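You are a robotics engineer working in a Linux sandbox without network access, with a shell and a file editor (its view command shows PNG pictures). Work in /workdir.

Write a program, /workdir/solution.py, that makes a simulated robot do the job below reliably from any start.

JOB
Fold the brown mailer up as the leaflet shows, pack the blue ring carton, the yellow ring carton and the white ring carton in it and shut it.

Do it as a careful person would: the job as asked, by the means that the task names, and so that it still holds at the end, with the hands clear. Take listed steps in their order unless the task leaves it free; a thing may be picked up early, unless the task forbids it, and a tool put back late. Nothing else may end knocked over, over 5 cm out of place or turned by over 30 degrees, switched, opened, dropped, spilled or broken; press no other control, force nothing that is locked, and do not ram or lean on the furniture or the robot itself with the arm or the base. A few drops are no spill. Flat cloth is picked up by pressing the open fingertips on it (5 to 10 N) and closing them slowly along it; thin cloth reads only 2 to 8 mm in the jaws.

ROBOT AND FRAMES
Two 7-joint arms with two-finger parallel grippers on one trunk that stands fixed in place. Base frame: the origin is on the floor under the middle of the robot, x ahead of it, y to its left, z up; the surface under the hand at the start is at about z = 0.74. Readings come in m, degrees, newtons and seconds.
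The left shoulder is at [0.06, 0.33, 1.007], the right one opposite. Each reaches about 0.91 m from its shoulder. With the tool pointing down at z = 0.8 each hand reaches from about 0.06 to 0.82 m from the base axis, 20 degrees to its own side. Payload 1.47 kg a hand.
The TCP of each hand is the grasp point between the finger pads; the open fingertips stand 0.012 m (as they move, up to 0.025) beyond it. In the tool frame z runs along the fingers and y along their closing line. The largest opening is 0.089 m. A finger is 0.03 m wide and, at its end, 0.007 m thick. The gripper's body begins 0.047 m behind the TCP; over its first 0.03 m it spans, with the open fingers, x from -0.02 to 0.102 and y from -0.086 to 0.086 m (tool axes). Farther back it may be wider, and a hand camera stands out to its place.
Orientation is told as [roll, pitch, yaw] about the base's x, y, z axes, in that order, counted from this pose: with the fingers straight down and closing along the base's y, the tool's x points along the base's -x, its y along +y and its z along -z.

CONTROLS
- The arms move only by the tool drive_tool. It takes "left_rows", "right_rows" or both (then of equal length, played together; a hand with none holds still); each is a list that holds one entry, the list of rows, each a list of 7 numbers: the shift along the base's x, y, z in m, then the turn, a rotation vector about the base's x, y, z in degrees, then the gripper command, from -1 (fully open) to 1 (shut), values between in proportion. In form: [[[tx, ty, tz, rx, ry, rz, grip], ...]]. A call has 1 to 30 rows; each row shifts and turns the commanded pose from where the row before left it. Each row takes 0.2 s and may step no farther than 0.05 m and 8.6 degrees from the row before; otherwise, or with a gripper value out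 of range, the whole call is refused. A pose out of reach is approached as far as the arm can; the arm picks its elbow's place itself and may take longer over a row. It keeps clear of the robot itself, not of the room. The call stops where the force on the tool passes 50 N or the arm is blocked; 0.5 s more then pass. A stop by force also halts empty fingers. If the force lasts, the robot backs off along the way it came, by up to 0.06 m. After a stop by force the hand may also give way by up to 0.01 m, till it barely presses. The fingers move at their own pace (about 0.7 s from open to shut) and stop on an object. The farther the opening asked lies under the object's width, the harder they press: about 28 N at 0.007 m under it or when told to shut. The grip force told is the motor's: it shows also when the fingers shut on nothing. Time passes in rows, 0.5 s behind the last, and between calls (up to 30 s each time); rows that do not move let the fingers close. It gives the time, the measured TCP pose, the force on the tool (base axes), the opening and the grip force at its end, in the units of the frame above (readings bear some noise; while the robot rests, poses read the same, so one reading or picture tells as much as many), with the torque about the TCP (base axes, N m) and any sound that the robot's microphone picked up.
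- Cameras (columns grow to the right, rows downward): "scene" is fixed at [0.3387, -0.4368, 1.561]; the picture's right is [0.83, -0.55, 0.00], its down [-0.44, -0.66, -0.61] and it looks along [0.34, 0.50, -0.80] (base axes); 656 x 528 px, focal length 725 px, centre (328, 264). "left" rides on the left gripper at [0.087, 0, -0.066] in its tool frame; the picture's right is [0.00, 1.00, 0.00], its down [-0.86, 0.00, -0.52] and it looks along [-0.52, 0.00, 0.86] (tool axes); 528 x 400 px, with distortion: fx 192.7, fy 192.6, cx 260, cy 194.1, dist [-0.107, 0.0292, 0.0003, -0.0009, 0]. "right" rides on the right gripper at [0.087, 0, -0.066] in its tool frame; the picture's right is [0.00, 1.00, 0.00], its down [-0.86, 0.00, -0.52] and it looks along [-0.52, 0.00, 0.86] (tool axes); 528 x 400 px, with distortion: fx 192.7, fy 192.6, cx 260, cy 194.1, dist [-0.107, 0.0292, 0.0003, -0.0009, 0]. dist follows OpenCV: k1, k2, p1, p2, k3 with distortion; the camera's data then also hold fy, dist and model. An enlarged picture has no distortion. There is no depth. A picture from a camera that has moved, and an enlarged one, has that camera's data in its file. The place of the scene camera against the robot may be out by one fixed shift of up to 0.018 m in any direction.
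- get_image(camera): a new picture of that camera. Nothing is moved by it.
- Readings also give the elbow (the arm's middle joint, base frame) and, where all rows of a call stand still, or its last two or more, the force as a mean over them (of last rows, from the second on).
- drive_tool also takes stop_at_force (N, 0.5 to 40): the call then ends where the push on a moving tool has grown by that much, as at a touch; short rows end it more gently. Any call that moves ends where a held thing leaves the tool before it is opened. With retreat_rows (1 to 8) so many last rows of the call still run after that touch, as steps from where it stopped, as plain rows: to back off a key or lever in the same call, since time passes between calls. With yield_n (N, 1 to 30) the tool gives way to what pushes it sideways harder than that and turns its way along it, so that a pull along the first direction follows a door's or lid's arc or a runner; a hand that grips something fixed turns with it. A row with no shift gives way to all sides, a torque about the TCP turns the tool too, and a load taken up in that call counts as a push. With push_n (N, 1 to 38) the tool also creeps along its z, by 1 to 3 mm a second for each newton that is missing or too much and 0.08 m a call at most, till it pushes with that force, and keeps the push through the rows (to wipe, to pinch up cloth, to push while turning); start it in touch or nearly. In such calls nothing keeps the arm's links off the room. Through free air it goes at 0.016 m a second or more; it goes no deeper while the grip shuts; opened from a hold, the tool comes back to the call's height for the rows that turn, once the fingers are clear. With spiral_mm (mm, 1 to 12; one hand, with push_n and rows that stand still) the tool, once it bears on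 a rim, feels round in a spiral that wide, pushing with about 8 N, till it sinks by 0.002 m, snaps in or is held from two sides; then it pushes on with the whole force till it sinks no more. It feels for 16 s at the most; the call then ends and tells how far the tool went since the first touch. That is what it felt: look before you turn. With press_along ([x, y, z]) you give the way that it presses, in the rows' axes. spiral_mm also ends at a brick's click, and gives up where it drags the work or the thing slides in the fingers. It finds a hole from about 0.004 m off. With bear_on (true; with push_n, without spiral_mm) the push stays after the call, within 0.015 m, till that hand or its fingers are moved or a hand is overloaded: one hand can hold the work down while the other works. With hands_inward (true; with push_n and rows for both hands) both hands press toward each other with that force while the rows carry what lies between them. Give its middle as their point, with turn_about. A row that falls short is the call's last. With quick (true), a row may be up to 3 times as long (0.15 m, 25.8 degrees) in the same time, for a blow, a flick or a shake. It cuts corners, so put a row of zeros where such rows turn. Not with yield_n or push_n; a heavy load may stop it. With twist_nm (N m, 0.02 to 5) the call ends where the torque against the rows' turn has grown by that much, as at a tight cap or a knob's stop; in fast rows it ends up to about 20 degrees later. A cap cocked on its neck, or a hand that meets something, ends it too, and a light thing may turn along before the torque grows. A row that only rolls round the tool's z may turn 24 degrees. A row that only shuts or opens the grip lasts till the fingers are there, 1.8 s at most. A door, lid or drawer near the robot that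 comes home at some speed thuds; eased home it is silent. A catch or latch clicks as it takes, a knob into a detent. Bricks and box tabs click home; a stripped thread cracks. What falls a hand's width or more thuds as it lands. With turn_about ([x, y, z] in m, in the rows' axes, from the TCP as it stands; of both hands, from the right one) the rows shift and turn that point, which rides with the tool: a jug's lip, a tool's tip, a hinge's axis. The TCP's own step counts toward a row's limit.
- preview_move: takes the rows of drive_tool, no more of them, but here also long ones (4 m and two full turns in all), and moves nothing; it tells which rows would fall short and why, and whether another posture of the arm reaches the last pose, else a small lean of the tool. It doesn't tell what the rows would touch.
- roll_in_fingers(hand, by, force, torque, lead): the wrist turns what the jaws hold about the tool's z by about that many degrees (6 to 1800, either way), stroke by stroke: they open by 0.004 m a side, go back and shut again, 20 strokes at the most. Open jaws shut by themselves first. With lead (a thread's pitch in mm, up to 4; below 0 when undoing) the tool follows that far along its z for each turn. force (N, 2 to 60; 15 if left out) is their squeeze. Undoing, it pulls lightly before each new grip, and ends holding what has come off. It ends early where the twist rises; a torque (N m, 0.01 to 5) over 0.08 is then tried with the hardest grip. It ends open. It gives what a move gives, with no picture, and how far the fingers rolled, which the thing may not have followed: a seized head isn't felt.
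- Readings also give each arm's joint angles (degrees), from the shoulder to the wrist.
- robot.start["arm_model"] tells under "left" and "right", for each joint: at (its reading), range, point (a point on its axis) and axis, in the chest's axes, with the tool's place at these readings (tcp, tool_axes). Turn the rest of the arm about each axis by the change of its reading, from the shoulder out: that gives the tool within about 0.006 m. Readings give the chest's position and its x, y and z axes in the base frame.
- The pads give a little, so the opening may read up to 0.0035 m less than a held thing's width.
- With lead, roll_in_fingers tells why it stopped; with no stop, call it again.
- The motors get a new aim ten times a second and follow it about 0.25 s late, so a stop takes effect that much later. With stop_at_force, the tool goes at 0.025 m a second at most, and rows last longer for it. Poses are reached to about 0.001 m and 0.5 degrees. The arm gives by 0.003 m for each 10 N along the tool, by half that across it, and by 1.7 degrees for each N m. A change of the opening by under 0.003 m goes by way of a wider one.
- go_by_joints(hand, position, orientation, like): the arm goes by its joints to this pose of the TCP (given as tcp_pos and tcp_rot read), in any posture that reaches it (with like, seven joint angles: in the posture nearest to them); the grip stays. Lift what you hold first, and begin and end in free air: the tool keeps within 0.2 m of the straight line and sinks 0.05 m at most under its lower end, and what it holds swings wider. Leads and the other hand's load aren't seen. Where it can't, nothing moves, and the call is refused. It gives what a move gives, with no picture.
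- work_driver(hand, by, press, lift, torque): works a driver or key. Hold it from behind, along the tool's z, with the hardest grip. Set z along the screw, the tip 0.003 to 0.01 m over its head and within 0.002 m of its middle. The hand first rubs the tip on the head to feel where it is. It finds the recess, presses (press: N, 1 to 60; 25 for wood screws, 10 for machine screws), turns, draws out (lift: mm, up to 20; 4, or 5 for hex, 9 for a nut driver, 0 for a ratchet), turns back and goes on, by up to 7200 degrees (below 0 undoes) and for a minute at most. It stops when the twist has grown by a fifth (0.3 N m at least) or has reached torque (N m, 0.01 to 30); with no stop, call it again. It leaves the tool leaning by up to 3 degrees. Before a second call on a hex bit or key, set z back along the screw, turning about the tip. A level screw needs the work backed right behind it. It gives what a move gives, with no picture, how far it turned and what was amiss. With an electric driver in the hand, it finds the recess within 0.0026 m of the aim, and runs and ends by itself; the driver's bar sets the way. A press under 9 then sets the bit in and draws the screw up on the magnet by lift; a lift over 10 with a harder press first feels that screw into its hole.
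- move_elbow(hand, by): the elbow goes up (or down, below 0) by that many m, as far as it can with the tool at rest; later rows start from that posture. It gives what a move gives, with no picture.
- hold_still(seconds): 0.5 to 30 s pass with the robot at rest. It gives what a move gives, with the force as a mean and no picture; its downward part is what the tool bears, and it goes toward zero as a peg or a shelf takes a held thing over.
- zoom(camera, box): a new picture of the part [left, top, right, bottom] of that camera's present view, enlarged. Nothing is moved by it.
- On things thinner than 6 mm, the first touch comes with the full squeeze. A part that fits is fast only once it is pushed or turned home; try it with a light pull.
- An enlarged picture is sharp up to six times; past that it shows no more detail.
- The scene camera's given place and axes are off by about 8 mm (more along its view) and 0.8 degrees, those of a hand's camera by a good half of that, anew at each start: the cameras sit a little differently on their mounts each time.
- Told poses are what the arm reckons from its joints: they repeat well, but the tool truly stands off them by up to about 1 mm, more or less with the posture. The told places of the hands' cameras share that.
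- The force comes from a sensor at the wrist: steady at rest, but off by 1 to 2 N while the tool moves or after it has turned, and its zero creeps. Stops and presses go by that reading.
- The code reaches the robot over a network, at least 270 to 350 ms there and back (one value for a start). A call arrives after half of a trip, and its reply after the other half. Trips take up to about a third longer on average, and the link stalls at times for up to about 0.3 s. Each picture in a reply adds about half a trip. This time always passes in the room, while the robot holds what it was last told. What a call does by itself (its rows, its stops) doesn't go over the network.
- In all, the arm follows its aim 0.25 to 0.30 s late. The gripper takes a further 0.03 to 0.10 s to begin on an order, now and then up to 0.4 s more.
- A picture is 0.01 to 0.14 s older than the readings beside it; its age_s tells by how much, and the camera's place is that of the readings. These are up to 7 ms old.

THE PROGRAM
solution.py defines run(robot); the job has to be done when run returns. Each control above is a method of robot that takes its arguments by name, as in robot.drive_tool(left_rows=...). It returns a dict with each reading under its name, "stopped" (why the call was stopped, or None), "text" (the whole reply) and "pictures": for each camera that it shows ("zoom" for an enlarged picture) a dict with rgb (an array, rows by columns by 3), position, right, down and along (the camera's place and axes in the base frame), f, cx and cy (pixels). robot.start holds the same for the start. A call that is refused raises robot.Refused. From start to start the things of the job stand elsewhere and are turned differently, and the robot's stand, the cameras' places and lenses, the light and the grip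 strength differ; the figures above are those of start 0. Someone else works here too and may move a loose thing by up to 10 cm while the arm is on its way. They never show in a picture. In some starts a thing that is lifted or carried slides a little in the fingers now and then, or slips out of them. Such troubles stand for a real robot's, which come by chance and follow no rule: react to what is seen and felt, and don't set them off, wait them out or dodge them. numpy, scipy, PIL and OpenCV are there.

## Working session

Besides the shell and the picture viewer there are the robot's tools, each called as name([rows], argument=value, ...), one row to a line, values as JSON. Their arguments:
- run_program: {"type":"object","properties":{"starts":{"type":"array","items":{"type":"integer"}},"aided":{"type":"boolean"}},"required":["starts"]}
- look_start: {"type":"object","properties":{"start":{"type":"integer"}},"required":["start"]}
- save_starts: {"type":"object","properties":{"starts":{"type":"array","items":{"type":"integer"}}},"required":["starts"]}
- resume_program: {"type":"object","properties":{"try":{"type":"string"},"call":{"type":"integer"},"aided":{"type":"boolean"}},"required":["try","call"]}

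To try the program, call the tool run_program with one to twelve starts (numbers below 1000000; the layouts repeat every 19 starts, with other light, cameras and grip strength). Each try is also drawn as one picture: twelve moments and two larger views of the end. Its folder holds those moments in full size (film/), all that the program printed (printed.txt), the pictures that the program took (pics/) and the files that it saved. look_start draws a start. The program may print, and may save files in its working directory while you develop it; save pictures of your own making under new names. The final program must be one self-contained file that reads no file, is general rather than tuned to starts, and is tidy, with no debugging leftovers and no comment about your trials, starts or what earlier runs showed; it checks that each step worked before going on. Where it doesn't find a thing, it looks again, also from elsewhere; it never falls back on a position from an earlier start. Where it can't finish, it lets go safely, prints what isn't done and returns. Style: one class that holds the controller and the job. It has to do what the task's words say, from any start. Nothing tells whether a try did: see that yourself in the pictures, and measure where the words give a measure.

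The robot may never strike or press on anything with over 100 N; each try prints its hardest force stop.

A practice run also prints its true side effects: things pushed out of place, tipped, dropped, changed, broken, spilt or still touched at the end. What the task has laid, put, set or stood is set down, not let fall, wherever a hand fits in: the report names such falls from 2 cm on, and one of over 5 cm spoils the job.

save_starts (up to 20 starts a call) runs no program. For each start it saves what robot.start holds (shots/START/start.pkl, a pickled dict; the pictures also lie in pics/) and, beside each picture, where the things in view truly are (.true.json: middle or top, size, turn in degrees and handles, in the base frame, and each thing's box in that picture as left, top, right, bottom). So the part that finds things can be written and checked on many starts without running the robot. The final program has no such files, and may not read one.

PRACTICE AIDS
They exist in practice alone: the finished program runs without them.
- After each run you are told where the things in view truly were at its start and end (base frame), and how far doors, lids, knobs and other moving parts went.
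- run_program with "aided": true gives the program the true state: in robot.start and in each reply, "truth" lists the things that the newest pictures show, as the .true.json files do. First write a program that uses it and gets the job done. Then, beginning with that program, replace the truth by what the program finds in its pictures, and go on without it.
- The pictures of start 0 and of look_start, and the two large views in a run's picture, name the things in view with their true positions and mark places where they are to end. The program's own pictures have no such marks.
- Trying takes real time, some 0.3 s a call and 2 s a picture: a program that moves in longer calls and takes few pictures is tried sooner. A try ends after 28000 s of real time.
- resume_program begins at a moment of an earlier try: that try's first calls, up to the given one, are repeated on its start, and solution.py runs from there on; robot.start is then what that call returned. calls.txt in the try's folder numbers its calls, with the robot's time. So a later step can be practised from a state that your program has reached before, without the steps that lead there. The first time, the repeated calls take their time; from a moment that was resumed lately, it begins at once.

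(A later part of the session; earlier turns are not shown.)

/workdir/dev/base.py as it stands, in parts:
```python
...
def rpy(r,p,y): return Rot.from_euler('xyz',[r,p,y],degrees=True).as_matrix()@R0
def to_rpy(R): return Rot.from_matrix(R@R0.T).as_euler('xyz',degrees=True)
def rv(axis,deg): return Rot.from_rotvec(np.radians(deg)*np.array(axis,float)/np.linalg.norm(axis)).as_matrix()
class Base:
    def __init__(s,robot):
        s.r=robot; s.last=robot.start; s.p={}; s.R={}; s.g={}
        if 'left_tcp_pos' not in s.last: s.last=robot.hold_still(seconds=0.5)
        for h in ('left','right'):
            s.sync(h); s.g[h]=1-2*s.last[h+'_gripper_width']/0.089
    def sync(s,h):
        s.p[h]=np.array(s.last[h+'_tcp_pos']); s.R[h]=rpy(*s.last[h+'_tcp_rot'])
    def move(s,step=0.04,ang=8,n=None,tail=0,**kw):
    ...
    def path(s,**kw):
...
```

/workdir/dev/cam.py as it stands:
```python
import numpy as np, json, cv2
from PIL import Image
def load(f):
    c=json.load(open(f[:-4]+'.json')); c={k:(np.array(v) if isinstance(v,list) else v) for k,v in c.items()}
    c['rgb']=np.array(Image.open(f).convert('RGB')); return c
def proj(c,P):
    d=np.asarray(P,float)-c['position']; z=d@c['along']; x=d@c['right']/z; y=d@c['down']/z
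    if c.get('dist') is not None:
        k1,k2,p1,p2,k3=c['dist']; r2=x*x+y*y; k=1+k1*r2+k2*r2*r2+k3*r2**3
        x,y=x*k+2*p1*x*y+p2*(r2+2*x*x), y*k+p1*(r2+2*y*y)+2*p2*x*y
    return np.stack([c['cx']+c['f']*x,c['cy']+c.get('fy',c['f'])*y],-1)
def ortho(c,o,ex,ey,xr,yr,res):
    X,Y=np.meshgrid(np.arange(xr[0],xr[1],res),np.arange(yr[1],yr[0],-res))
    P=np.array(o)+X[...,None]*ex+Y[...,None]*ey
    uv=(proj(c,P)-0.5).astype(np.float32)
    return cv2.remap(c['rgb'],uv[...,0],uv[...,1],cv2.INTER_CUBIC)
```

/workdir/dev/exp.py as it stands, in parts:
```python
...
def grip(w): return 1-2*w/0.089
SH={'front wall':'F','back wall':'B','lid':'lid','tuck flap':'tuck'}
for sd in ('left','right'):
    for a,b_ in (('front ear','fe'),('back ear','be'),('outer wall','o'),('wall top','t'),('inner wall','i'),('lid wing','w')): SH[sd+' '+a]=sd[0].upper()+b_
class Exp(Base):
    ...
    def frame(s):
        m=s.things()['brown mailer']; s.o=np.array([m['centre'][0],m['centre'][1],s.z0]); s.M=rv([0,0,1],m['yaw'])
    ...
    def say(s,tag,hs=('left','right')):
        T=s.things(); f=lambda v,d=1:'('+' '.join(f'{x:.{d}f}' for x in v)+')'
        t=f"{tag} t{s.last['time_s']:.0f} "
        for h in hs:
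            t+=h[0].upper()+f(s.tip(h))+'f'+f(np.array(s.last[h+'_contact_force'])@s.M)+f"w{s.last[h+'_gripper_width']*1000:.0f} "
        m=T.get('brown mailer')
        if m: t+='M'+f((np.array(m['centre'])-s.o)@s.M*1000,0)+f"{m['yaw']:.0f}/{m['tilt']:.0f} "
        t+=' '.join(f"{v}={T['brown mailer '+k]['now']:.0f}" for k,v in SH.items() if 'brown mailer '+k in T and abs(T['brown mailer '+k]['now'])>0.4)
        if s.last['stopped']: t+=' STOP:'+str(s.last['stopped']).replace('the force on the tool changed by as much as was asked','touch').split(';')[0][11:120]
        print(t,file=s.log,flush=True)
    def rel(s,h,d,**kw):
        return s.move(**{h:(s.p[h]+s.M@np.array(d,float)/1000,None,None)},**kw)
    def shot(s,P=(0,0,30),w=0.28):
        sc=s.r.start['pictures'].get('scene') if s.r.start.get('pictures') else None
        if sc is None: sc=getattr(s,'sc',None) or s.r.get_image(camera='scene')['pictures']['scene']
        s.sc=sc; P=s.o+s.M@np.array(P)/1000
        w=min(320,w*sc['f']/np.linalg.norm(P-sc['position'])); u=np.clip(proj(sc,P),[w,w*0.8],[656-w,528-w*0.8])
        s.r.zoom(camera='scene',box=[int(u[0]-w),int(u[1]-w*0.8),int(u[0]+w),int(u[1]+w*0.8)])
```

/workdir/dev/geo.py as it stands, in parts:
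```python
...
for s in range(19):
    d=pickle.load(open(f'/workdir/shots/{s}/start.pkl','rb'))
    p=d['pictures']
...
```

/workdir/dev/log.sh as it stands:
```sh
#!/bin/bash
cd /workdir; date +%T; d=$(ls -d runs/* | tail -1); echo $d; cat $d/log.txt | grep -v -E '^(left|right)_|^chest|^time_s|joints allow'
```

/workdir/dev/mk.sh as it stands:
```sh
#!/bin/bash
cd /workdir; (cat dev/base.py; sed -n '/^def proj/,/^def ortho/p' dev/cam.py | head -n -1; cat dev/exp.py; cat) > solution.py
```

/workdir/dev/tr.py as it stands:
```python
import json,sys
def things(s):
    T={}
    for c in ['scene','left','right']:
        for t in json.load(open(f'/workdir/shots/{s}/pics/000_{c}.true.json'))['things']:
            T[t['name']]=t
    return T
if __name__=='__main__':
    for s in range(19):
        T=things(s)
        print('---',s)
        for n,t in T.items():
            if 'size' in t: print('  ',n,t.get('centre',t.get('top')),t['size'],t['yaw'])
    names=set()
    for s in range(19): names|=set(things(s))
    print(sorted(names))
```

```bash
/workdir/dev/log.sh
```

```text
04:02:56
runs/012_start16
above t3 L(36.9 29.4 32.1)f(1.5 -0.2 1.4)w89 R(160.2 -139.4 100.0)f(0.2 0.1 0.0)w0 M(0 0 2)-91/0 
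pressL t5 L(36.2 30.0 29.4)f(-0.8 0.2 5.8)w90 M(1 0 1)-91/0 
drag t7 L(36.0 -5.7 27.0)f(1.0 1.2 3.3)w89 M(7 -18 1)-90/0 
above t11 L(-3.0 -14.2 10.5)f(-1.4 2.4 0.8)w0 R(40.4 -149.4 20.8)f(0.3 0.4 1.0)w0 M(0 0 1)-90/0 
pressL t14 L(-2.2 -13.6 9.8)f(-6.8 -5.6 30.6)w0 R(40.1 -150.1 20.8)f(-0.2 0.2 1.0)w0 M(1 1 1)-90/0 
zero t15 R(38.4 -140.4 -14.0)f(-0.2 0.1 1.2)w0 M(1 1 1)-90/0 
in t17 R(38.9 -119.7 -15.7)f(-0.1 0.2 1.2)w0 M(1 2 1)-90/0 F=1 STOP:row 7 (left hand): the force on the tool passed its limit at 50 N (the readings are from after the stop)
a5 t20 R(40.3 -115.3 -3.2)f(0.9 -2.7 -1.1)w0 M(1 5 3)-89/2 F=8 B=2
a10 t21 R(40.0 -114.4 -0.2)f(1.6 -2.8 -1.8)w0 M(0 6 3)-89/2 F=10 B=2
a15 t23 R(40.1 -113.8 4.0)f(0.7 -2.4 -2.1)w0 M(1 6 4)-89/2 F=12 B=2
a20 t24 R(40.1 -112.9 7.0)f(1.7 -3.2 -2.1)w0 M(1 6 4)-89/3 F=14 B=3
a30 t26 R(40.4 -110.4 13.6)f(1.9 -3.3 -2.8)w0 M(1 7 5)-88/3 F=19 B=3
a40 t27 R(40.0 -106.5 19.9)f(1.7 -3.6 -2.1)w0 M(0 8 5)-88/3 F=27 B=3
a50 t29 R(40.2 -101.3 25.0)f(2.0 -4.0 -1.2)w0 M(0 9 4)-88/3 F=35 B=2
a60 t31 R(40.0 -94.4 29.9)f(1.9 -3.5 -1.2)w0 M(-1 11 4)-87/2 F=44 B=2
off t34 R(39.8 -133.8 -2.5)f(-0.2 0.5 1.2)w0 M(-1 9 1)-87/0 F=19
a90 t39 R(40.8 -72.8 32.7)f(1.6 -2.5 -1.4)w0 M(-6 26 3)-81/1 F=48 B=1
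off t42 R(39.0 -128.8 3.1)f(-0.1 0.5 1.2)w0 M(-6 27 1)-81/0 F=22
wait t48 R(39.0 -128.7 3.2)f(0.0 0.5 1.1)w0 M(-6 27 1)-81/0 F=22
a90 t53 R(39.0 -70.9 34.5)f(-0.1 0.5 1.0)w0 M(-6 27 1)-81/0 F=22
off t56 R(39.0 -128.1 2.6)f(0.1 0.5 1.1)w0 M(-6 27 1)-81/0 F=22
wait t62 R(38.9 -128.0 2.6)f(-0.3 0.4 1.2)w0 M(-6 27 1)-81/0 F=22
a110 t67 R(39.5 -57.4 31.7)f(0.1 0.3 1.2)w0 M(-6 27 1)-81/0 F=22
back90 t69 R(39.0 -70.9 33.9)f(0.0 0.5 1.1)w0 M(-6 27 1)-81/0 F=22
off t72 R(38.9 -127.2 2.9)f(-0.3 0.4 1.2)w0 M(-6 27 1)-81/0 F=22
wait t78 R(38.8 -127.1 2.9)f(-0.2 0.5 1.3)w0 M(-6 27 1)-81/0 F=22
pressL t83 L(-1.8 31.2 9.7)f(-6.9 -5.5 29.7)w0 R(20.1 -159.7 3.1)f(-0.1 0.5 0.9)w0 M(0 1 1)-81/0 F=22
a130 t90 R(38.4 -45.2 28.2)f(-0.2 -2.2 4.6)w0 M(2 4 1)-80/0 F=125
back90 t92 R(39.2 -71.5 34.5)f(0.9 -0.7 1.1)w0 M(2 4 1)-80/0 F=84
off t95 R(38.9 -128.3 3.4)f(-0.1 0.8 1.1)w0 M(2 4 1)-80/0 F=66
wait t101 R(38.8 -128.2 3.5)f(-0.1 0.7 1.1)w0 M(2 4 1)-80/0 F=66
a150 t107 R(37.9 -37.4 19.7)f(0.9 -5.8 10.4)w0 M(2 5 1)-80/0 F=142 Lfe=-14 Rfe=-14
back90 t110 R(39.8 -71.6 34.3)f(0.1 0.1 1.1)w0 M(2 5 1)-80/0 F=84 Lfe=-1 Rfe=-1
off t113 R(39.4 -129.0 2.7)f(-0.0 1.0 1.1)w0 M(2 5 1)-80/0 F=76 Lfe=-1 Rfe=-1
wait t119 R(39.6 -129.0 2.6)f(-0.1 0.8 1.2)w0 M(2 5 1)-80/0 F=76 Lfe=-1 Rfe=-1
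```

```bash
cd /workdir; for g in osmesa egl; do MUJOCO_GL=$g timeout 60 python3 -c "
import mujoco
print(mujoco.__version__)
m=mujoco.MjModel.from_xml_string('<mujoco><worldbody><geom size=\"1\"/></worldbody></mujoco>')
r=mujoco.Renderer(m,100,100); d=mujoco.MjData(m); r.update_scene(d); print(r.render().shape)" 2>&1 | tail -2; done
cat > dev/top.py <<'E'
import sys,pickle; sys.path.insert(0,'/workdir/dev')
from cam import *
T=[]
for s in range(19):
    d=pickle.load(open(f'/workdir/shots/{s}/start.pkl','rb'))['pictures']
    im=ortho(d['scene'],[0,0,0.74],np.array([0,-1.,0]),np.array([1.,0,0]),(-0.7,0.7),(0,1.2),0.0036)
    for x in range(0,12): im[int((1.2-x/10)/0.0036)-1,::5]=(255,255,0)
    for y in range(-6,7,2): im[::5,int((y/10+0.7)/0.0036)]=(255,255,0)
    cv2.putText(im,str(s),(5,20),0,0.6,(255,0,0),2); T.append(im)
T.append(T[0]*0)
Image.fromarray(np.vstack([np.hstack(T[i:i+5]) for i in range(0,20,5)])).save('/workdir/view/o.png')
E
python3 dev/top.py
```

```text
                                        ^^^^^^^^^^^^^^^^
AttributeError: 'NoneType' object has no attribute 'glGetError'
                         ^^^^^^^^^^^^^^^^^^^^^^^^^^^^^^
AttributeError: 'NoneType' object has no attribute 'eglQueryString'
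```

View /workdir/view/o.png

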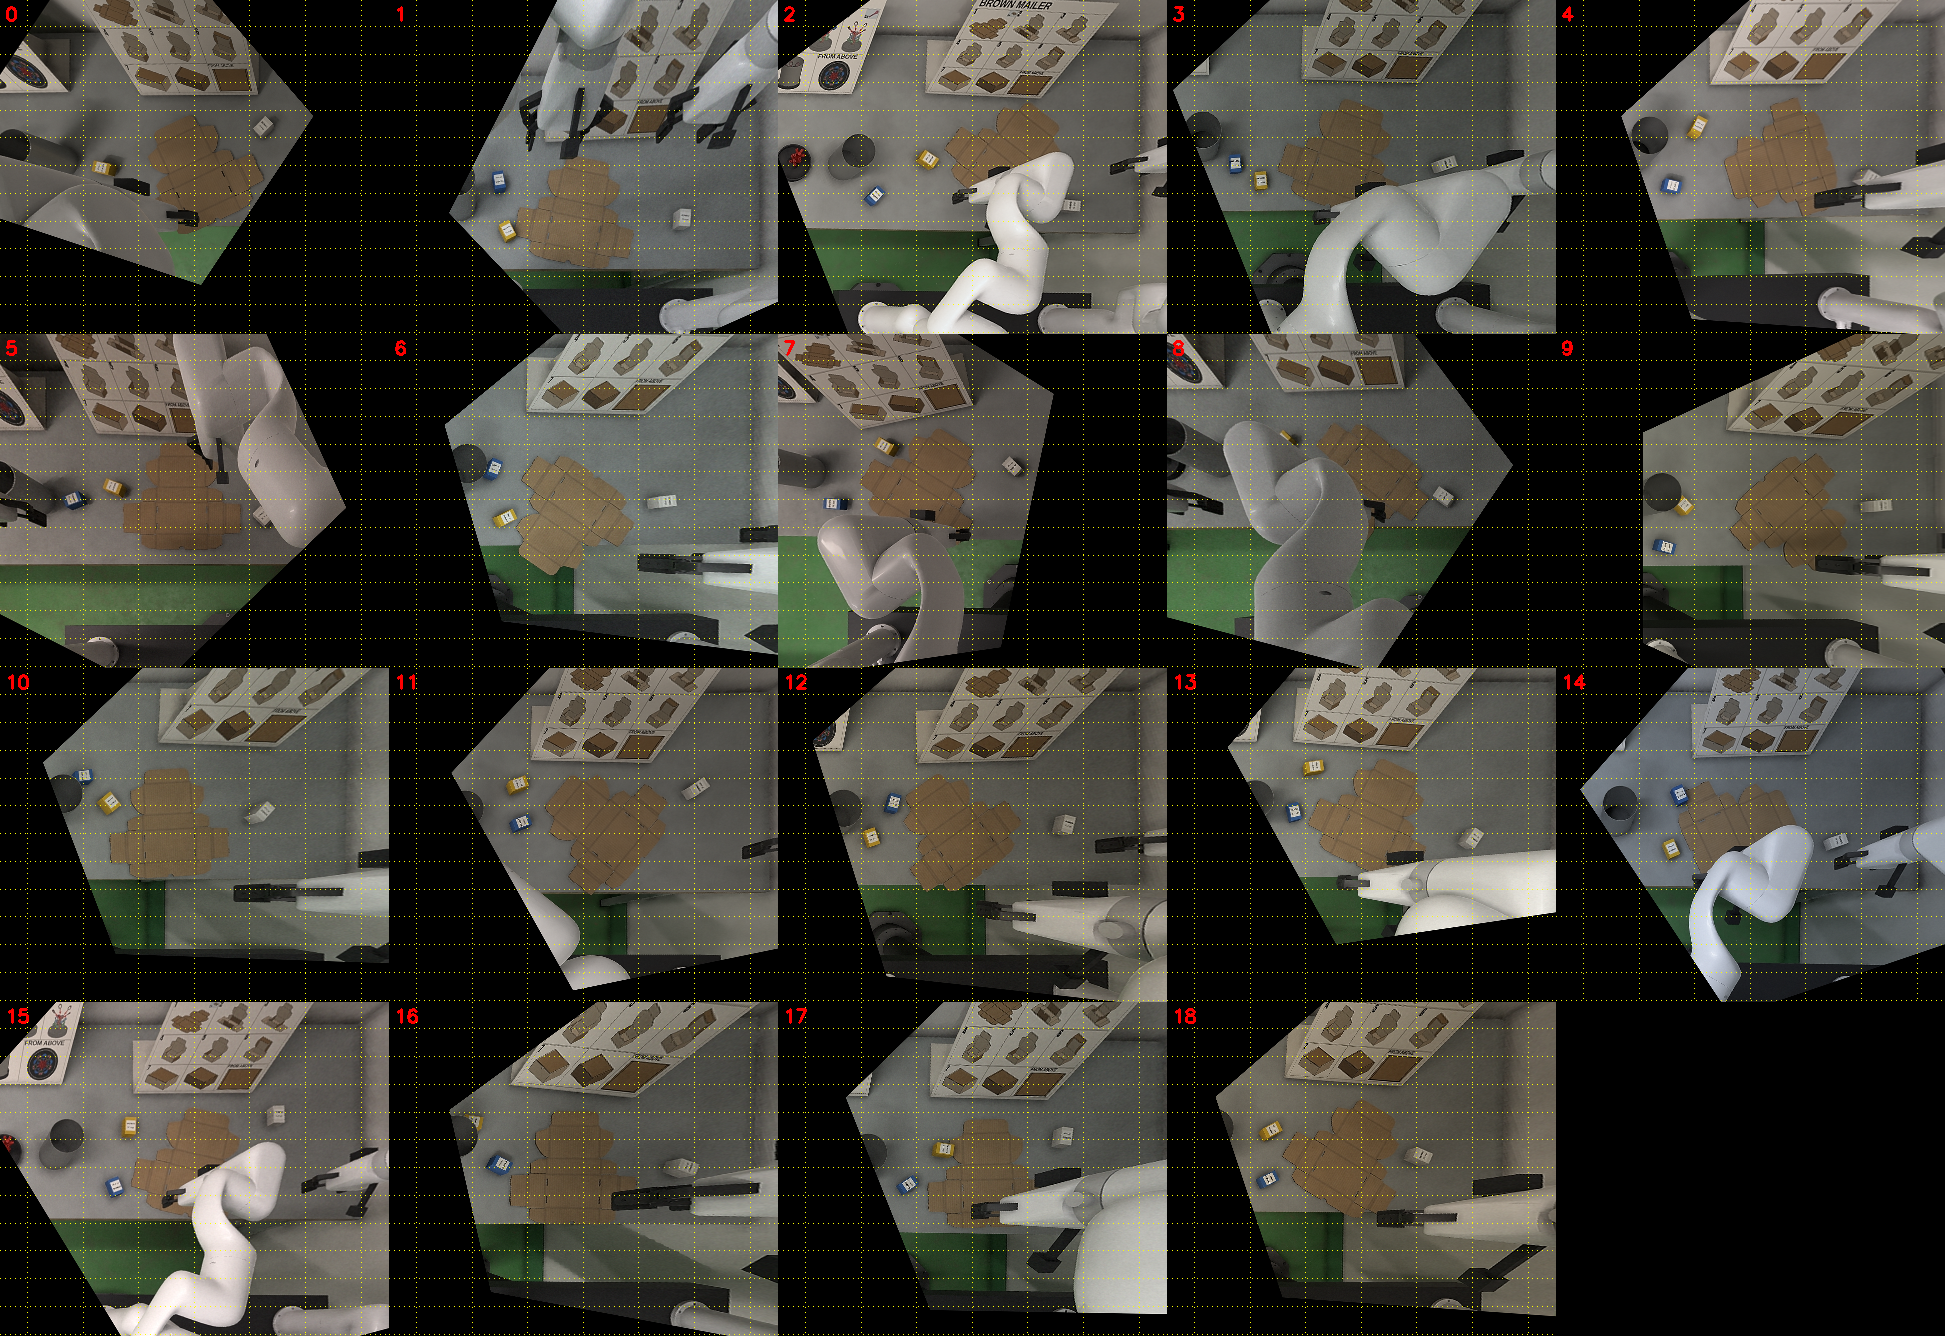

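```bash
cd /workdir; dev/mk.sh <<'E'
def run(robot):
    b=Exp(robot); P=b.pose; R=['right']; L=['left']; D=dict(press_along=[0,0,-1])
    b.move(left=P((-200,0,150),0),right=P((250,0,3),0),tail=2); b.say('above',R)
    b.move(right=(None,None,None),n=5,push_n=12,**D); b.say('press',R)
    b.rel('right',(0,25,0),step=0.003,push_n=12,**D); b.say('table slide',R)
    b.sync('right'); b.rel('right',(0,0,25))
    for name,pose,F,step in [('flat3',dict(),3,0.003),('flat15',dict(),15,0.003),('open10',dict(w=89),10,0.008),('corner45',dict(lean=(0,-40),at=(15,0,0)),10,0.004)]:
        b.frame(); b.sync('right')
        b.move(right=P((0,50,15),0,**pose),tail=3); b.move(right=P((0,50,5),0,**pose),tail=2); b.say(name,R)
        b.move(right=(None,None,None),n=5,push_n=F,**D); b.say('press',R)
        b.rel('right',(40,0,0),step=step,push_n=F,**D); b.say('drag',R)
        b.rel('right',(-40,0,0),step=step,push_n=F,**D); b.say('drag',R)
        if name=='open10':
            b.move(right=(None,rv([0,0,1],-20)@b.R['right'],None),ang=3,push_n=F,**D); b.say('turn',R); print(b.last['right_moment'],file=b.log)
            b.move(right=(None,rv([0,0,1],20)@b.R['right'],None),ang=3,push_n=F,**D); b.say('turn',R)
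        b.rel('right',(0,0,25))
    b.frame(); b.sync('right')
    b.move(left=P((-130,0,6),90,(-10,0),w=89),right=P((120,0,6),0))
    b.move(left=(None,None,None),n=8,push_n=30,bear_on=True,**D); b.say('pressL')
    b.move(right=(None,None,None),n=5,push_n=8,**D); b.say('press',R)
    b.rel('right',(25,0,0),step=0.003,push_n=8,**D); b.say('card slide')
E
```

```text
(no output)
```

run_program(starts=[16], aided=true)

```text
start 16: the program ran to its end; ended at 74 s after 34 calls; force stops 0; side effects: mailer right side is still touched; mailer left side is still touched; picture: runs/013_start16/film.png
truly, at the start (base frame, m): brown mailer middle [0.498, 0.074, 0.741], turned -91.0 degrees; blue ring carton middle [0.582, 0.338, 0.754], turned 153.0 degrees; brown mailer inside top [0.502, 0.074, 0.743], turned -91.0 degrees; yellow ring carton middle [0.723, 0.434, 0.754], turned 169.0 degrees; white ring carton middle [0.572, -0.263, 0.754], turned 160.0 degrees; brown mailer left inner wall middle [0.5, 0.259, 0.741], turned to 0.0 degrees (shut 90.0, open 0.0); brown mailer right inner wall middle [0.495, -0.111, 0.741], turned to 0.0 degrees (shut 90.0, open 0.0); brown mailer left wall top middle [0.5, 0.228, 0.741], turned to 0.0 degrees (shut 90.0, open 0.0); brown mailer right wall top middle [0.496, -0.08, 0.741], turned to 0.0 degrees (shut 90.0, open 0.0); brown mailer left front ear middle [0.416, 0.193, 0.741], turned to -0.0 degrees (shut 90.0, open 0.0); brown mailer right front ear middle [0.412, -0.042, 0.741], turned to -0.0 degrees (shut 90.0, open 0.0); brown mailer right outer wall middle [0.496, -0.049, 0.741], turned to -0.0 degrees (shut 90.0, open 0.0); brown mailer left outer wall middle [0.499, 0.198, 0.741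], turned to -0.0 degrees (shut 90.0, open 0.0); brown mailer right back ear middle [0.58, -0.045, 0.741], turned to 0.0 degrees (shut 90.0, open 0.0); brown mailer left back ear middle [0.583, 0.191, 0.741], turned to 0.0 degrees (shut 90.0, open 0.0); steel flask middle [0.615, 0.555, 0.807], turned -90.0 degrees
truly, at the end (base frame, m): brown mailer middle [0.515, 0.072, 0.742], turned -92.0 degrees; blue ring carton middle [0.582, 0.338, 0.754], turned 153.0 degrees; brown mailer inside top [0.519, 0.072, 0.743], turned -92.0 degrees; yellow ring carton middle [0.723, 0.434, 0.754], turned 169.0 degrees; white ring carton middle [0.572, -0.263, 0.754], turned 160.0 degrees; brown mailer left outer wall middle [0.52, 0.195, 0.741], turned to -0.2 degrees (shut 90.0, open 0.0); brown mailer left wall top middle [0.521, 0.226, 0.741], turned to 1.4 degrees (shut 90.0, open 0.0); brown mailer right wall top middle [0.51, -0.082, 0.741], turned to 0.2 degrees (shut 90.0, open 0.0); brown mailer right outer wall middle [0.511, -0.052, 0.741], turned to -0.0 degrees (shut 90.0, open 0.0); brown mailer right inner wall middle [0.509, -0.113, 0.742], turned to 0.0 degrees (shut 90.0, open 0.0); brown mailer left inner wall middle [0.522, 0.256, 0.742], turned to -0.0 degrees (shut 90.0, open 0.0); brown mailer left back ear middle [0.603, 0.186, 0.742], turned to 0.1 degrees (shut 90.0, open 0.0); brown mailer left front ear middle [0.436, 0.193, 0.742], turned to 0.0 degrees (shut 90.0, open 0.0); brown mailer right back ear middle [0.595, -0.049, 0.742], turned to 0.1 degrees (shut 90.0, open 0.0); brown mailer right front ear middle [0.427, -0.043, 0.742], turned to 0.0 degrees (shut 90.0, open 0.0); brown mailer back wall middle [0.6, 0.069, 0.742], turned to -0.0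 degrees (shut 90.0, open 0.0)
truly, parts that move: brown mailer left inner wall turns from 90 (shut) to 0 (open) degrees: 0 at the start, 0 to 0 on the way, -0 at the end; brown mailer right inner wall turns from 90 (shut) to 0 (open) degrees: 0 at the start, 0 to 0 on the way, 0 at the end; brown mailer left wall top turns from 90 (shut) to 0 (open) degrees: 0 at the start, 0 to 1.4 on the way, 1.4 at the end; brown mailer right wall top turns from 90 (shut) to 0 (open) degrees: 0 at the start, 0 to 0.2 on the way, 0.2 at the end; brown mailer left front ear turns from 90 (shut) to 0 (open) degrees: -0 at the start, -0 to -0 on the way, 0 at the end; brown mailer right front ear turns from 90 (shut) to 0 (open) degrees: -0 at the start, -0 to -0 on the way, 0 at the end; brown mailer right outer wall turns from 90 (shut) to 0 (open) degrees: -0 at the start, -0 to 0.3 on the way, -0 at the end; brown mailer left outer wall turns from 90 (shut) to 0 (open) degrees: -0 at the start, -0.2 to 0.5 on the way, -0.2 at the end
```

```bash
/workdir/dev/log.sh
```

```text
04:10:56
runs/013_start16
above t3 R(250.4 -0.3 2.7)f(0.1 -0.1 -0.1)w0 M(0 0 1)-91/0 
press t5 R(250.2 -0.3 0.1)f(2.0 -5.3 12.0)w0 M(0 0 1)-91/0 
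table slide t7 R(248.5 23.6 0.2)f(0.5 -7.5 12.9)w0 M(0 0 1)-91/0 
flat3 t13 R(-0.1 49.5 5.0)f(0.1 0.1 0.2)w0 M(0 0 1)-91/0 
press t14 R(-0.3 49.9 3.0)f(-0.3 -0.3 3.4)w0 M(0 0 1)-91/0 
drag t18 R(41.4 50.8 3.3)f(-0.6 -0.2 1.4)w0 M(12 2 1)-91/0 
drag t22 R(0.2 49.4 3.3)f(0.3 -0.2 1.0)w0 M(3 3 1)-91/0 
flat15 t26 R(-0.2 50.3 4.7)f(0.1 -0.2 -0.1)w0 M(0 0 1)-91/0 
press t28 R(-2.0 52.2 2.9)f(4.0 -4.9 16.1)w0 M(-1 1 1)-91/0 
drag t32 R(32.2 52.6 3.0)f(-4.6 -2.1 14.5)w0 M(19 2 1)-91/0 
drag t35 R(-0.5 55.4 3.2)f(3.9 1.7 13.7)w0 M(-1 6 1)-91/0 
open10 t40 R(-0.2 50.5 4.9)f(-0.0 0.1 0.1)w89 M(0 0 2)-91/0 
press t42 R(-0.9 51.4 3.1)f(2.2 -3.5 10.6)w89 M(-0 1 1)-91/0 
drag t43 R(35.2 52.0 2.8)f(-2.5 -1.2 9.1)w90 M(20 1 1)-90/0 Lo=0
drag t45 R(1.5 53.8 2.7)f(4.2 -0.4 10.6)w90 M(1 4 1)-91/0 
turn t48 R(-0.5 53.7 2.1)f(2.0 0.2 9.2)w90 M(-2 2 1)-92/0 
[-0.08, 0.0, 0.23]
turn t50 R(-2.1 53.0 1.7)f(0.2 0.1 9.8)w91 M(-2 2 1)-92/0 
corner45 t55 R(0.0 61.5 14.1)f(-0.5 -0.1 1.6)w0 M(2 1 2)-92/0 
press t57 R(-0.5 62.0 12.3)f(1.4 -2.8 9.8)w0 M(2 1 1)-92/0 
drag t60 R(35.5 62.2 12.5)f(-4.1 -0.9 9.6)w0 M(23 4 1)-92/0 
drag t63 R(1.0 62.3 12.5)f(1.8 -0.5 9.6)w0 M(1 6 1)-92/0 
pressL t70 L(-130.4 1.5 4.4)f(-5.4 -7.0 30.7)w90 R(120.3 0.5 7.8)f(0.2 0.0 0.1)w0 M(0 0 2)-92/0 Lt=1
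press t72 R(120.0 0.9 3.0)f(2.7 -3.5 9.1)w0 M(0 0 1)-92/0 Lt=1
card slide t74 L(-130.3 1.8 4.4)f(-4.9 -6.3 30.4)w90 R(140.8 2.2 3.1)f(-3.7 -0.0 7.2)w0 M(0 0 2)-92/0 Lt=1
```

```bash
cd /workdir; cat > dev/sim.py <<'E'
"""My own rough stand-in for the robot, built from measurements, for checking clearances offline."""
import os; os.environ['MUJOCO_GL']='disable'
import mujoco, numpy as np, pickle, cv2, sys
from scipy.spatial.transform import Rotation as Rot, Slerp
from PIL import Image
sys.path.insert(0,'/workdir/dev')
from base import rpy,to_rpy
from tr import things
H=('left','right')
EDGE=dict(enumerate([.39,.24,.39,.44,.44,.39,.44,.44,.49,.39,.44,.39,.44,.44,.44,.44,.39,.39,.44]))
class Arm:
    def __init__(s,m):
        s.q0=np.radians(m['at']); s.q=s.q0.copy(); s.lim=np.radians(m['range']); s.pt=np.array(m['point'])+[0,0,1.007]; s.ax=np.array(m['axis']); s.ax/=np.linalg.norm(s.ax,axis=1)[:,None]
        s.tcp=np.array(m['tcp'])+[0,0,1.007]; s.R=Rot.from_matrix(np.array(m['tool_axes']).T).as_matrix()
    def fk(s,q):
        R=np.eye(3); t=np.zeros(3); P=[];A=[]; Rs=Rot.from_rotvec(s.ax*(q-s.q0)[:,None]).as_matrix()
        for i in range(7):
            P.append(R@s.pt[i]+t); A.append(R@s.ax[i]); t=t+R@(s.pt[i]-Rs[i]@s.pt[i]); R=R@Rs[i]
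        return R@s.tcp+t,R@s.R,np.array(P),np.array(A)
    def ik(s,p,R):
        q=s.q
        for it in range(40):
            a,B,P,A=s.fk(q); e=np.r_[p-a,0.2*Rot.from_matrix(R@B.T).as_rotvec()]
            if np.linalg.norm(e)<3e-4: break
            J=np.vstack([np.cross(A,a-P).T,0.2*A.T]); w=np.ones(7)
            for _ in range(2):
                Jw=J*w; dq=w*(Jw.T@np.linalg.solve(Jw@Jw.T+1e-4*np.eye(6),e)); w=np.where((q+dq<s.lim[:,0])|(q+dq>s.lim[:,1]),0.02,w)
            if it==0: z=np.zeros(7); z[1]=-0.1*q[1]; dq+=z-np.linalg.pinv(J)@J@z
            q=np.clip(q+dq*min(1,0.3/abs(dq).max()),*s.lim.T)
        s.q=q; s.P=P; s.A=A; return np.linalg.norm(e)
    def caps(s):
        a,B,P,A=s.fk(s.q); z=B[:,2]; f=P[4]-A[4]*np.sign(A[4]@(P[4]-P[3]))*0.25
        return [(P[0]-[0,0,.26],P[0],.06),(P[1],P[2],.055),(P[2],P[3],.06),(P[3],f,.05),(f,P[4],.052),(P[4],a-z*.25,.048),(a-z*.255,a-z*.19,.042)]
def prism(name,poly,z0,z1,perm=(0,1,2)):
    v=np.array([[x,y,z] for x,y in poly for z in (z0,z1)])[:,perm]/1000
    MESH.append(f'<mesh name="{name}" vertex="{" ".join(f"{x:.5f}" for x in v.ravel())}"/>'); return name
def panel(n,poly,piv,ax,kids=''):
    j=f'<joint name="{n}" pos="{piv[0]/1000} {piv[1]/1000} 0" axis="{ax[0]} {ax[1]} 0" damping="0.002" armature="0.00002" stiffness="1"/>' if piv else '<freejoint name="mailer"/>'
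    return f'<body name="{n}">{j}<geom name="{n}" class="card" mesh="{prism(n,poly,-1.45,1.45)}"/>{kids}</body>'
CRE={'F':185,'B':185,'lid':170,'tuck':160}
def mailer():
    fe=be=w=sides=''
    for s,c in ((1,'R'),(-1,'L')):
        m=lambda P,t=1:[(s*x,t*y) for x,y in P]; ear=[(92.6,60),(142,60.2),(146.2,64.3),(146.2,95),(121,108.8),(92.6,110.5)]; a=(0,-s)
        fe+=panel(c+'fe',m(ear,-1),(s*92.6,0),a); be+=panel(c+'be',m(ear),(s*92.6,0),a)
        w+=panel(c+'w',m([(84.4,115.8),(91.5,116.3),(99.5,121),(107,128),(114,136.5),(120,145),(126,154.5),(130.8,164),(130.8,202.5),(84.4,218)]),(s*84.4,0),a)
        sides+=panel(c+'o',m([(95.8,-57),(103,-58.9),(150.8,-58.9),(150.8,58.9),(103,58.9),(95.8,57)]),(s*95.8,0),a,panel(c+'t',m([(150.8,-55),(157.6,-55),(157.6,55),(150.8,55)]),(s*150.8,0),a,panel(c+'i',m([(157.6,-54.7),(210.7,-52),(210.7,52),(157.6,54.7)]),(s*157.6,0),a)))
        CRE.update({c+'fe':50,c+'be':50,c+'w':102,c+'o':114,c+'t':110,c+'i':110})
    rect=lambda x,a,b:[(-x,a),(x,a),(x,b),(-x,b)]
    tuck=panel('tuck',[(s*x,y) for s in (1,-1) for x,y in [(80,224.2),(80,254),(77,264),(70,271),(60,273.5)]],(0,224.2),(1,0))
    return panel('base',rect(95.8,-57.4,57.4),None,None,panel('F',rect(92.6,-112.2,-57.4),(0,-57.4),(-1,0),fe)+panel('B',rect(92.6,57.4,112.7),(0,57.4),(1,0),be+panel('lid',rect(84.4,112.7,224.2),(0,112.7),(1,0),w+tuck))+sides)
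def hand(h):
    f=''
    for s,c in ((1,'p'),(-1,'m')):
        n=h+c; yz=lambda nm,P,x:f'<geom name="{n+nm}" class="fing" mesh="{prism(n+nm,[(s*a,b) for a,b in P],-x,x,(2,0,1))}"/>'
        plate=prism(n+'plate',[(-16,5),(16,5),(16,42),(15,45),(12,46),(-12,46),(-15,45),(-16,42)],-s*11,-s*4.5,(0,2,1))
        f+=f'''<body pos="0 {s*.02} -0.0759" gravcomp="1"><joint name="{n}" axis="{s} 0 0" armature="0.005" damping="0.3"/>{yz("knuck",[(-5,4),(5,-4),(40,38),(31,46)],14.5)}{yz("outer",[(15,-15),(66,8),(55,30),(45,25)],7)}
        <body pos="0 {s*.035465} 0.042039" gravcomp="1"><joint name="{n}f" axis="{-s} 0 0" armature="0.005"/><geom name="{n}plate" class="fing" mesh="{plate}"/>{yz("rib",[(-5,0),(2.5,0),(2.5,37),(-5,37)],8.5)}{yz("link",[(-4,-4),(11,-19),(20,-11),(3,5)],8.5)}</body></body>'''
    v=[[x*a,y*b,z] for a,b,z in ((.025,.049,-.049),(.038,.049,-.14),(.038,.038,-.15)) for x,y in ((1,.7),(.7,1),(-1,.7),(-.7,1),(1,-.7),(.7,-1),(-1,-.7),(-.7,-1))]
    MESH.append(f'<mesh name="{h}body" vertex="{" ".join(str(x) for x in np.ravel(v))}"/>')
    J=''.join(f'<joint name="{h}{i}" type="slide" axis="{a}" stiffness="{k}" damping="90"/>' for i,(a,k) in enumerate((("1 0 0",1600),("0 1 0",1600),("0 0 1",2300))))
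    return f'''<body name="{h}" gravcomp="1">{J}<joint name="{h}b" type="ball" stiffness="33" damping="1"/><inertial pos="0 0 0" mass="1" diaginertia=".005 .005 .005"/>
    <geom name="{h}body" type="mesh" mesh="{h}body" rgba=".9 .9 .9 1"/><geom name="{h}wrist" type="cylinder" size=".039 .03" pos="0 0 -.18" rgba=".8 .8 .8 1"/>
    <geom name="{h}box" type="box" size=".013 .018 .02" pos="-.045 0 -.103" rgba=".3 .3 .3 1"/><geom name="{h}cam" type="box" size=".0135 .015 .0125" pos=".094 0 -.082" euler="0 -31 0" rgba=".3 .3 .3 1"/>
    <geom name="{h}stalk" type="capsule" size=".006" fromto=".035 0 -.125 .085 0 -.09" rgba=".3 .3 .3 1"/>{f}</body>'''
class Refused(Exception): pass
class Sim:
    Refused=Refused
    def __init__(s,start=16,pose=None,edge=None,cartons=True):
        global MESH; MESH=[]
        st=pickle.load(open(f'/workdir/shots/{start}/start.pkl','rb')); T=things(start); s.edge=edge=edge or EDGE[start]
        body=mailer()+hand('left')+hand('right')
        for n,c in (('blue','.1 .25 .7'),('yellow','.8 .65 .1'),('white','.9 .9 .9')):
            t=T[n+' ring carton']; p=t['centre'] if cartons else [edge+.06,{'blue':.33,'yellow':.42,'white':-.34}[n]]
            body+=f'<body name="{n}" pos="{p[0]} {p[1]} .754" euler="0 0 {t["yaw"]}"><freejoint/><geom name="{n}" type="box" size=".019 .03 .014" mass=".04" rgba="{c} 1" friction=".7" condim="4"/></body>'
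        eq=''.join(f'<joint joint1="{h}{a}" joint2="{h}{b}" solref=".004 1" solimp=".99 .999 .001"/>' for h in H for a,b in (('pf','p'),('mf','m'),('p','m')))
        eq+=''.join(f'<joint name="{c}{j}" joint1="{c}{j}" polycoef="1.5708 0 0 0 0" active="false" solref=".004 1" solimp=".99 .999 .001"/>' for c in 'LR' for j in 'oti')
        caps=''.join(f'<body mocap="true"><geom name="cap{i}" type="capsule" size=".05 .4" contype="0" conaffinity="0" group="1" rgba=".85 .85 .95 1"/></body>' for i in range(14))
        xml=f'''<mujoco><option timestep="0.001" integrator="implicitfast" cone="elliptic" impratio="10"/><default><geom solref=".004 1" solimp=".97 .995 .001" friction=".6"/>
        <default class="card"><geom type="mesh" density="150" friction=".45" priority="1" rgba=".65 .47 .3 1" solimp=".995 .999 .001" solref=".003 1"/></default><default class="fing"><geom type="mesh" rgba=".25 .25 .28 1" contype="2" conaffinity="1"/></default></default><asset>{"".join(MESH)}</asset>
        <worldbody><geom name="table" type="box" size=".35 1 .015" pos="{edge+.35} .45 .725" rgba=".5 .5 .5 1"/><geom name="floor" type="plane" size="3 3 1" rgba=".25 .45 .25 1"/><geom name="stand" type="box" size=".1 .45 .02" pos=".06 0 .72" rgba=".1 .1 .1 1"/>{body}{caps}</worldbody><equality>{eq}</equality>
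        <contact>{"".join(f'<exclude body1="{c}o" body2="{c}i"/>' for c in "LR")}</contact>
        <actuator>{"".join(f'<position joint="{h}p" kp="45" forcerange="-3 3"/>' for h in H)}</actuator></mujoco>'''
        s.m=m=mujoco.MjModel.from_xml_string(xml); s.d=d=mujoco.MjData(m)
        x,y,a=pose or (*T['brown mailer']['centre'][:2],T['brown mailer']['yaw']); a=np.radians(a)/2
        d.qpos[:7]=[x,y,.7415,np.cos(a),0,0,np.sin(a)]
        s.names=list(CRE); s.cj=np.array([m.joint(n).id for n in CRE]); s.cq=m.jnt_qposadr[s.cj]; s.L=np.array(list(CRE.values()))/1000
        s.rest=np.zeros(len(CRE)); s.dmg=s.rest.copy()
        s.arm={h:Arm(st['arm_model'][h]) for h in H}; s.adr={h:m.jnt_qposadr[m.joint(h+'0').id] for h in H}
        s.cmd={h:[np.array(st[h+'_tcp_pos']),Rot.from_matrix(rpy(*st[h+'_tcp_rot'])),.0889] for h in H}; s.wc={h:.0889 for h in H}
        for h in H:
            s.aim(h,*s.cmd[h][:2]); a=s.adr[h]; d.qpos[a:a+7]=m.qpos_spring[a:a+7]
        s.notes={}; s.frames=[]; s.ncalls=0; s.t=0; s.scene=st['pictures']['scene']
        for _ in range(10): s.tick()
        s.start=dict(st); s.start.update(s.reply()); s.start['pictures']=st['pictures']
    def aim(s,h,p,R):
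        a=s.adr[h]; s.m.qpos_spring[a:a+3]=p; s.m.qpos_spring[a+3:a+7]=R.as_quat()[[3,0,1,2]]
    def tick(s):
        m,d=s.m,s.d; q=d.qpos[s.cq]; e0=np.radians(11)
        s.rest=np.maximum(s.rest,np.where(q>e0,.58*(q-e0),q-e0-.724*s.dmg)); s.rest=np.minimum(s.rest,np.where(q<-e0,.58*(q+e0),q+e0+.724*s.dmg))
        s.dmg=np.maximum(s.dmg,abs(s.rest)); m.qpos_spring[s.cq]=s.rest; m.jnt_stiffness[s.cj]=s.L*(.7+.18*s.dmg)/(e0+.724*s.dmg)
        for i,h in enumerate(H):
            s.wc[h]+=np.clip(s.cmd[h][2]-s.wc[h],-.0013,.0013); d.ctrl[i]=np.arcsin(.035465/.055)-np.arcsin((.035465-(.0889-s.wc[h])/2)/.055)
        mujoco.mj_step(m,d,10); s.t+=.01
    def force(s,h):
        a=s.adr[h]; j=s.m.joint(h+'0'); return (s.d.qpos[a:a+3]-s.m.qpos_spring[a:a+3])*[1600,1600,2300]+90*s.d.qvel[j.dofadr[0]:j.dofadr[0]+3]
    def note(s,k,v): s.notes[k]=max(s.notes.get(k,-1e9),v)
    def check(s):
        m,d=s.m,s.d; f=np.zeros(6)
        for i in range(d.ncon):
            a,b=(m.geom(g).name for g in d.contact[i].geom)
            ha=[n for n in (a,b) if n.startswith(H)]
            if ha and (len(ha)==2 or not ha[0].endswith(('plate','rib'))) and a[:4]!=b[:4]:
                mujoco.mj_contactForce(m,d,i,f); s.note(a+'/'+b,f[0])
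        C=[]
        for h in H:
            e=s.arm[h].ik(s.cmd[h][0],s.cmd[h][1].as_matrix())
            if e>.001: s.note('REACH '+h+str([i+1 for i in range(7) if abs(s.arm[h].q[i]-s.arm[h].lim[i]).min()<.01]),e*1000)
            c=s.arm[h].caps(); C.append(np.array([[*(a+(b-a)*t),r] for a,b,r in c for t in np.linspace(0,1,8)]))
            if (C[-1][8:,2]-C[-1][8:,3]).min()<.76: s.note('LOW '+h,760-1000*(C[-1][8:,2]-C[-1][8:,3]).min())
            if (C[-1][:,1]-C[-1][:,3]).min()<-.5: s.note('WIDE '+h,-1000*(C[-1][:,1]-C[-1][:,3]).min())
        g=(np.linalg.norm(C[0][:,None,:3]-C[1][None,:,:3],axis=2)-C[0][:,None,3]-C[1][None,:,3]).min()
        if g<.03: s.note('ARMGAP-',-g*1000)
        if np.linalg.norm(s.cmd['left'][0]-s.cmd['right'][0])<.27:
            N=('body','box','cam','pouter','mouter','wrist')
            g,a,b=min((mujoco.mj_geomDistance(m,d,m.geom('left'+a).id,m.geom('right'+b).id,.02,None),a,b) for a in N for b in N)
            if g<.015: s.note(f'HANDGAP-{a}/{b}',-g*1000)
        B=d.body('base')
        for c,sg in (('L',-1),('R',1)):
            b=d.body(c+'i'); p=(b.xpos+b.xmat.reshape(3,3)@[sg*.2107,0,0]-B.xpos)@B.xmat.reshape(3,3)
            if abs(sg*p[0]-.089)<.002 and p[2]<.0035 and not d.eq_active[m.equality(c+'o').id]:
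                for j in 'oti': d.eq_active[m.equality(c+j).id]=1
                s.note('click'+c,1); s.sound='a click'
    def angles(s): return dict(zip(s.names,np.degrees(s.d.qpos[s.cq])))
    def reply(s,stopped=None):
        from_={'F':'front wall','B':'back wall','lid':'lid','tuck':'tuck flap'}; part={'fe':'front ear','be':'back ear','o':'outer wall','t':'wall top','i':'inner wall','w':'lid wing'}
        r=dict(stopped=stopped,text='',time_s=s.t,pictures={}); d=s.d; s.ncalls+=1
        for h in H:
            a=s.adr[h]; r[h+'_tcp_pos']=list(d.qpos[a:a+3]); r[h+'_tcp_rot']=list(to_rpy(d.body(h).xmat.reshape(3,3))); r[h+'_contact_force']=list(s.force(h)); r[h+'_moment']=[0,0,0]
            r[h+'_gripper_width']=max(0,.0889-2*(.035465-.055*np.sin(np.arcsin(.035465/.055)-d.joint(h+'p').qpos[0]))); r[h+'_joint angles']=list(np.degrees(s.arm[h].q)); r[h+'_elbow']=list(s.arm[h].fk(s.arm[h].q)[2][3])
        T=[]
        for n,b in [('brown mailer','base')]+[(c+' ring carton',c) for c in ('blue','yellow','white')]:
            R=d.body(b).xmat.reshape(3,3); T.append(dict(name=n,centre=list(d.body(b).xpos),yaw=np.degrees(np.arctan2(R[1,0],R[0,0])),tilt=np.degrees(np.arccos(min(1,R[2,2])))))
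        for n,v in s.angles().items(): T.append(dict(name='brown mailer '+(from_.get(n) or {'L':'left ','R':'right '}[n[0]]+part[n[1:]]),now=v))
        r['truth']=T
        if getattr(s,'sound',None): r['text']='sound: '+s.sound; s.sound=None
        return r
    def drive_tool(s,left_rows=None,right_rows=None,stop_at_force=None,quick=False):
        rows={h:r[0] for h,r in zip(H,(left_rows,right_rows)) if r}; N=len(next(iter(rows.values()))); stop=None; k=3 if quick else 1
        for r in rows.values():
            r=np.array(r); assert len(r)==N<=30 and abs(r[:,6]).max()<=1 and np.linalg.norm(r[:,:3],axis=1).max()<=.05*k and np.linalg.norm(r[:,3:6],axis=1).max()<=max(24,8.6*k)
        f0={h:s.force(h) for h in H}
        for i in range(N):
            n=20
            if stop_at_force: n=max(n,*[int(np.linalg.norm(r[i][:3])/.00025) for r in rows.values()])
            dR={h:Rot.from_rotvec(np.radians(r[i][3:6])/n) for h,r in rows.items()}
            for _ in range(n):
                for h,r in rows.items():
                    c=s.cmd[h]; c[0]=c[0]+np.array(r[i][:3])/n; c[1]=dR[h]*c[1]; c[2]=(1-r[i][6])/2*.0889; s.aim(h,c[0],c[1])
                s.tick()
                for h,r in rows.items():
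                    if np.linalg.norm(s.force(h))>50: stop=f'stopped in row {i+1} ({h} hand): the force on the tool passed its limit at 50 N'
                    if stop_at_force and np.any(r[i][:3]) and -(s.force(h)-f0[h])@r[i][:3]/np.linalg.norm(r[i][:3])>stop_at_force: stop=f'stopped in row {i+1} ({h} hand): the force on the tool changed by as much as was asked'
                if stop: break
            s.check()
            if stop:
                for h in rows:
                    if h in stop: s.cmd[h][0]=s.d.qpos[s.adr[h]:s.adr[h]+3].copy(); s.aim(h,*s.cmd[h][:2])
                break
        for _ in range(35): s.tick()
        s.t+=.55; s.check()
        return s.reply(stop)
    def hold_still(s,seconds):
        for _ in range(int(seconds*100)): s.tick()
        return s.reply()
    def cast(s,pos,V,arms=True):
        m,d=s.m,s.d; i=0
        for h in H:
            for a,b,r in s.arm[h].caps():
                g=m.geom(f'cap{i}'); g.size[:2]=r,np.linalg.norm(b-a)/2; d.mocap_pos[i]=(a+b)/2; q=np.zeros(4); mujoco.mju_quatZ2Vec(q,b-a); d.mocap_quat[i]=q; i+=1
        mujoco.mj_kinematics(m,d)
        sh=V.shape[:2]; V=V/np.linalg.norm(V,axis=2)[...,None]; n=sh[0]*sh[1]; gid=np.zeros(n,np.int32); dist=np.zeros(n); grp=np.array([1,arms,0,0,0,0],np.uint8)
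        try: mujoco.mj_multiRay(m,d,np.array(pos,float),V.ravel(),grp,1,-1,gid,dist,n,10.)
        except TypeError: mujoco.mj_multiRay(m,d,np.array(pos,float),V.ravel(),grp,1,-1,gid,dist,None,n,10.)
        gid=gid.reshape(sh); P=V*dist.reshape(sh)[...,None]; N=np.cross(np.gradient(P,axis=0),np.gradient(P,axis=1)); N/=np.linalg.norm(N,axis=2)[...,None]+1e-12
        im=m.geom_rgba[gid,:3]*(.55+.45*abs(N@[.35,.45,.82]))[...,None]; im[(gid!=np.roll(gid,1,0))|(gid!=np.roll(gid,1,1))]*=.5
        return (im*255).astype(np.uint8)
    def snap(s,tag,az=-25,el=30,w=.27,size=(400,300)):
        c=s.d.body('base').xpos+[0,0,.07]; az,el=np.radians([az,el]); v=np.array([np.cos(el)*np.cos(az),-np.cos(el)*np.sin(az),-np.sin(el)]); r=np.cross(v,[0,0,1]); r/=np.linalg.norm(r); dn=np.cross(v,r)
        u,t=np.meshgrid(np.linspace(-1,1,size[0]),np.linspace(-1,1,size[1])*size[1]/size[0])
        im=s.cast(c-v*1.2,v*1.2+w*(u[...,None]*r+t[...,None]*dn),arms=w>.4).copy(); cv2.putText(im,tag,(3,14),0,.5,(255,255,0)); s.frames.append(im)
    def film(s,cols=4):
        F=s.frames+[s.frames[0]*0]*(-len(s.frames)%cols)
        Image.fromarray(np.vstack([np.hstack(F[i:i+cols]) for i in range(0,len(F),cols)])).save('/workdir/view/s.png')
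E
python3 - <<'E'
import sys,time; sys.path.insert(0,'/workdir/dev')
from sim import *
s=Sim(); t=time.time()
r=s.drive_tool(right_rows=[[[0.002,0.01,-0.02,0,0,0,1]]*14],left_rows=[[[0,-0.01,-0.01,0,0,0,-1]]*14]); print(time.time()-t,r['right_tcp_pos'],r['right_gripper_width'],s.notes,s.m.body('base').subtreemass)
s.snap('a'); s.snap('b',w=.7); s.snap('c',az=-90,el=10); print(time.time()-t); s.film(3)
E
```

```text
0.4709165096282959 [np.float64(0.47249994920931754), np.float64(0.011899746049674944), np.float64(0.7781000026904584)] 0 {} [0.04858727]
0.6497890949249268
```

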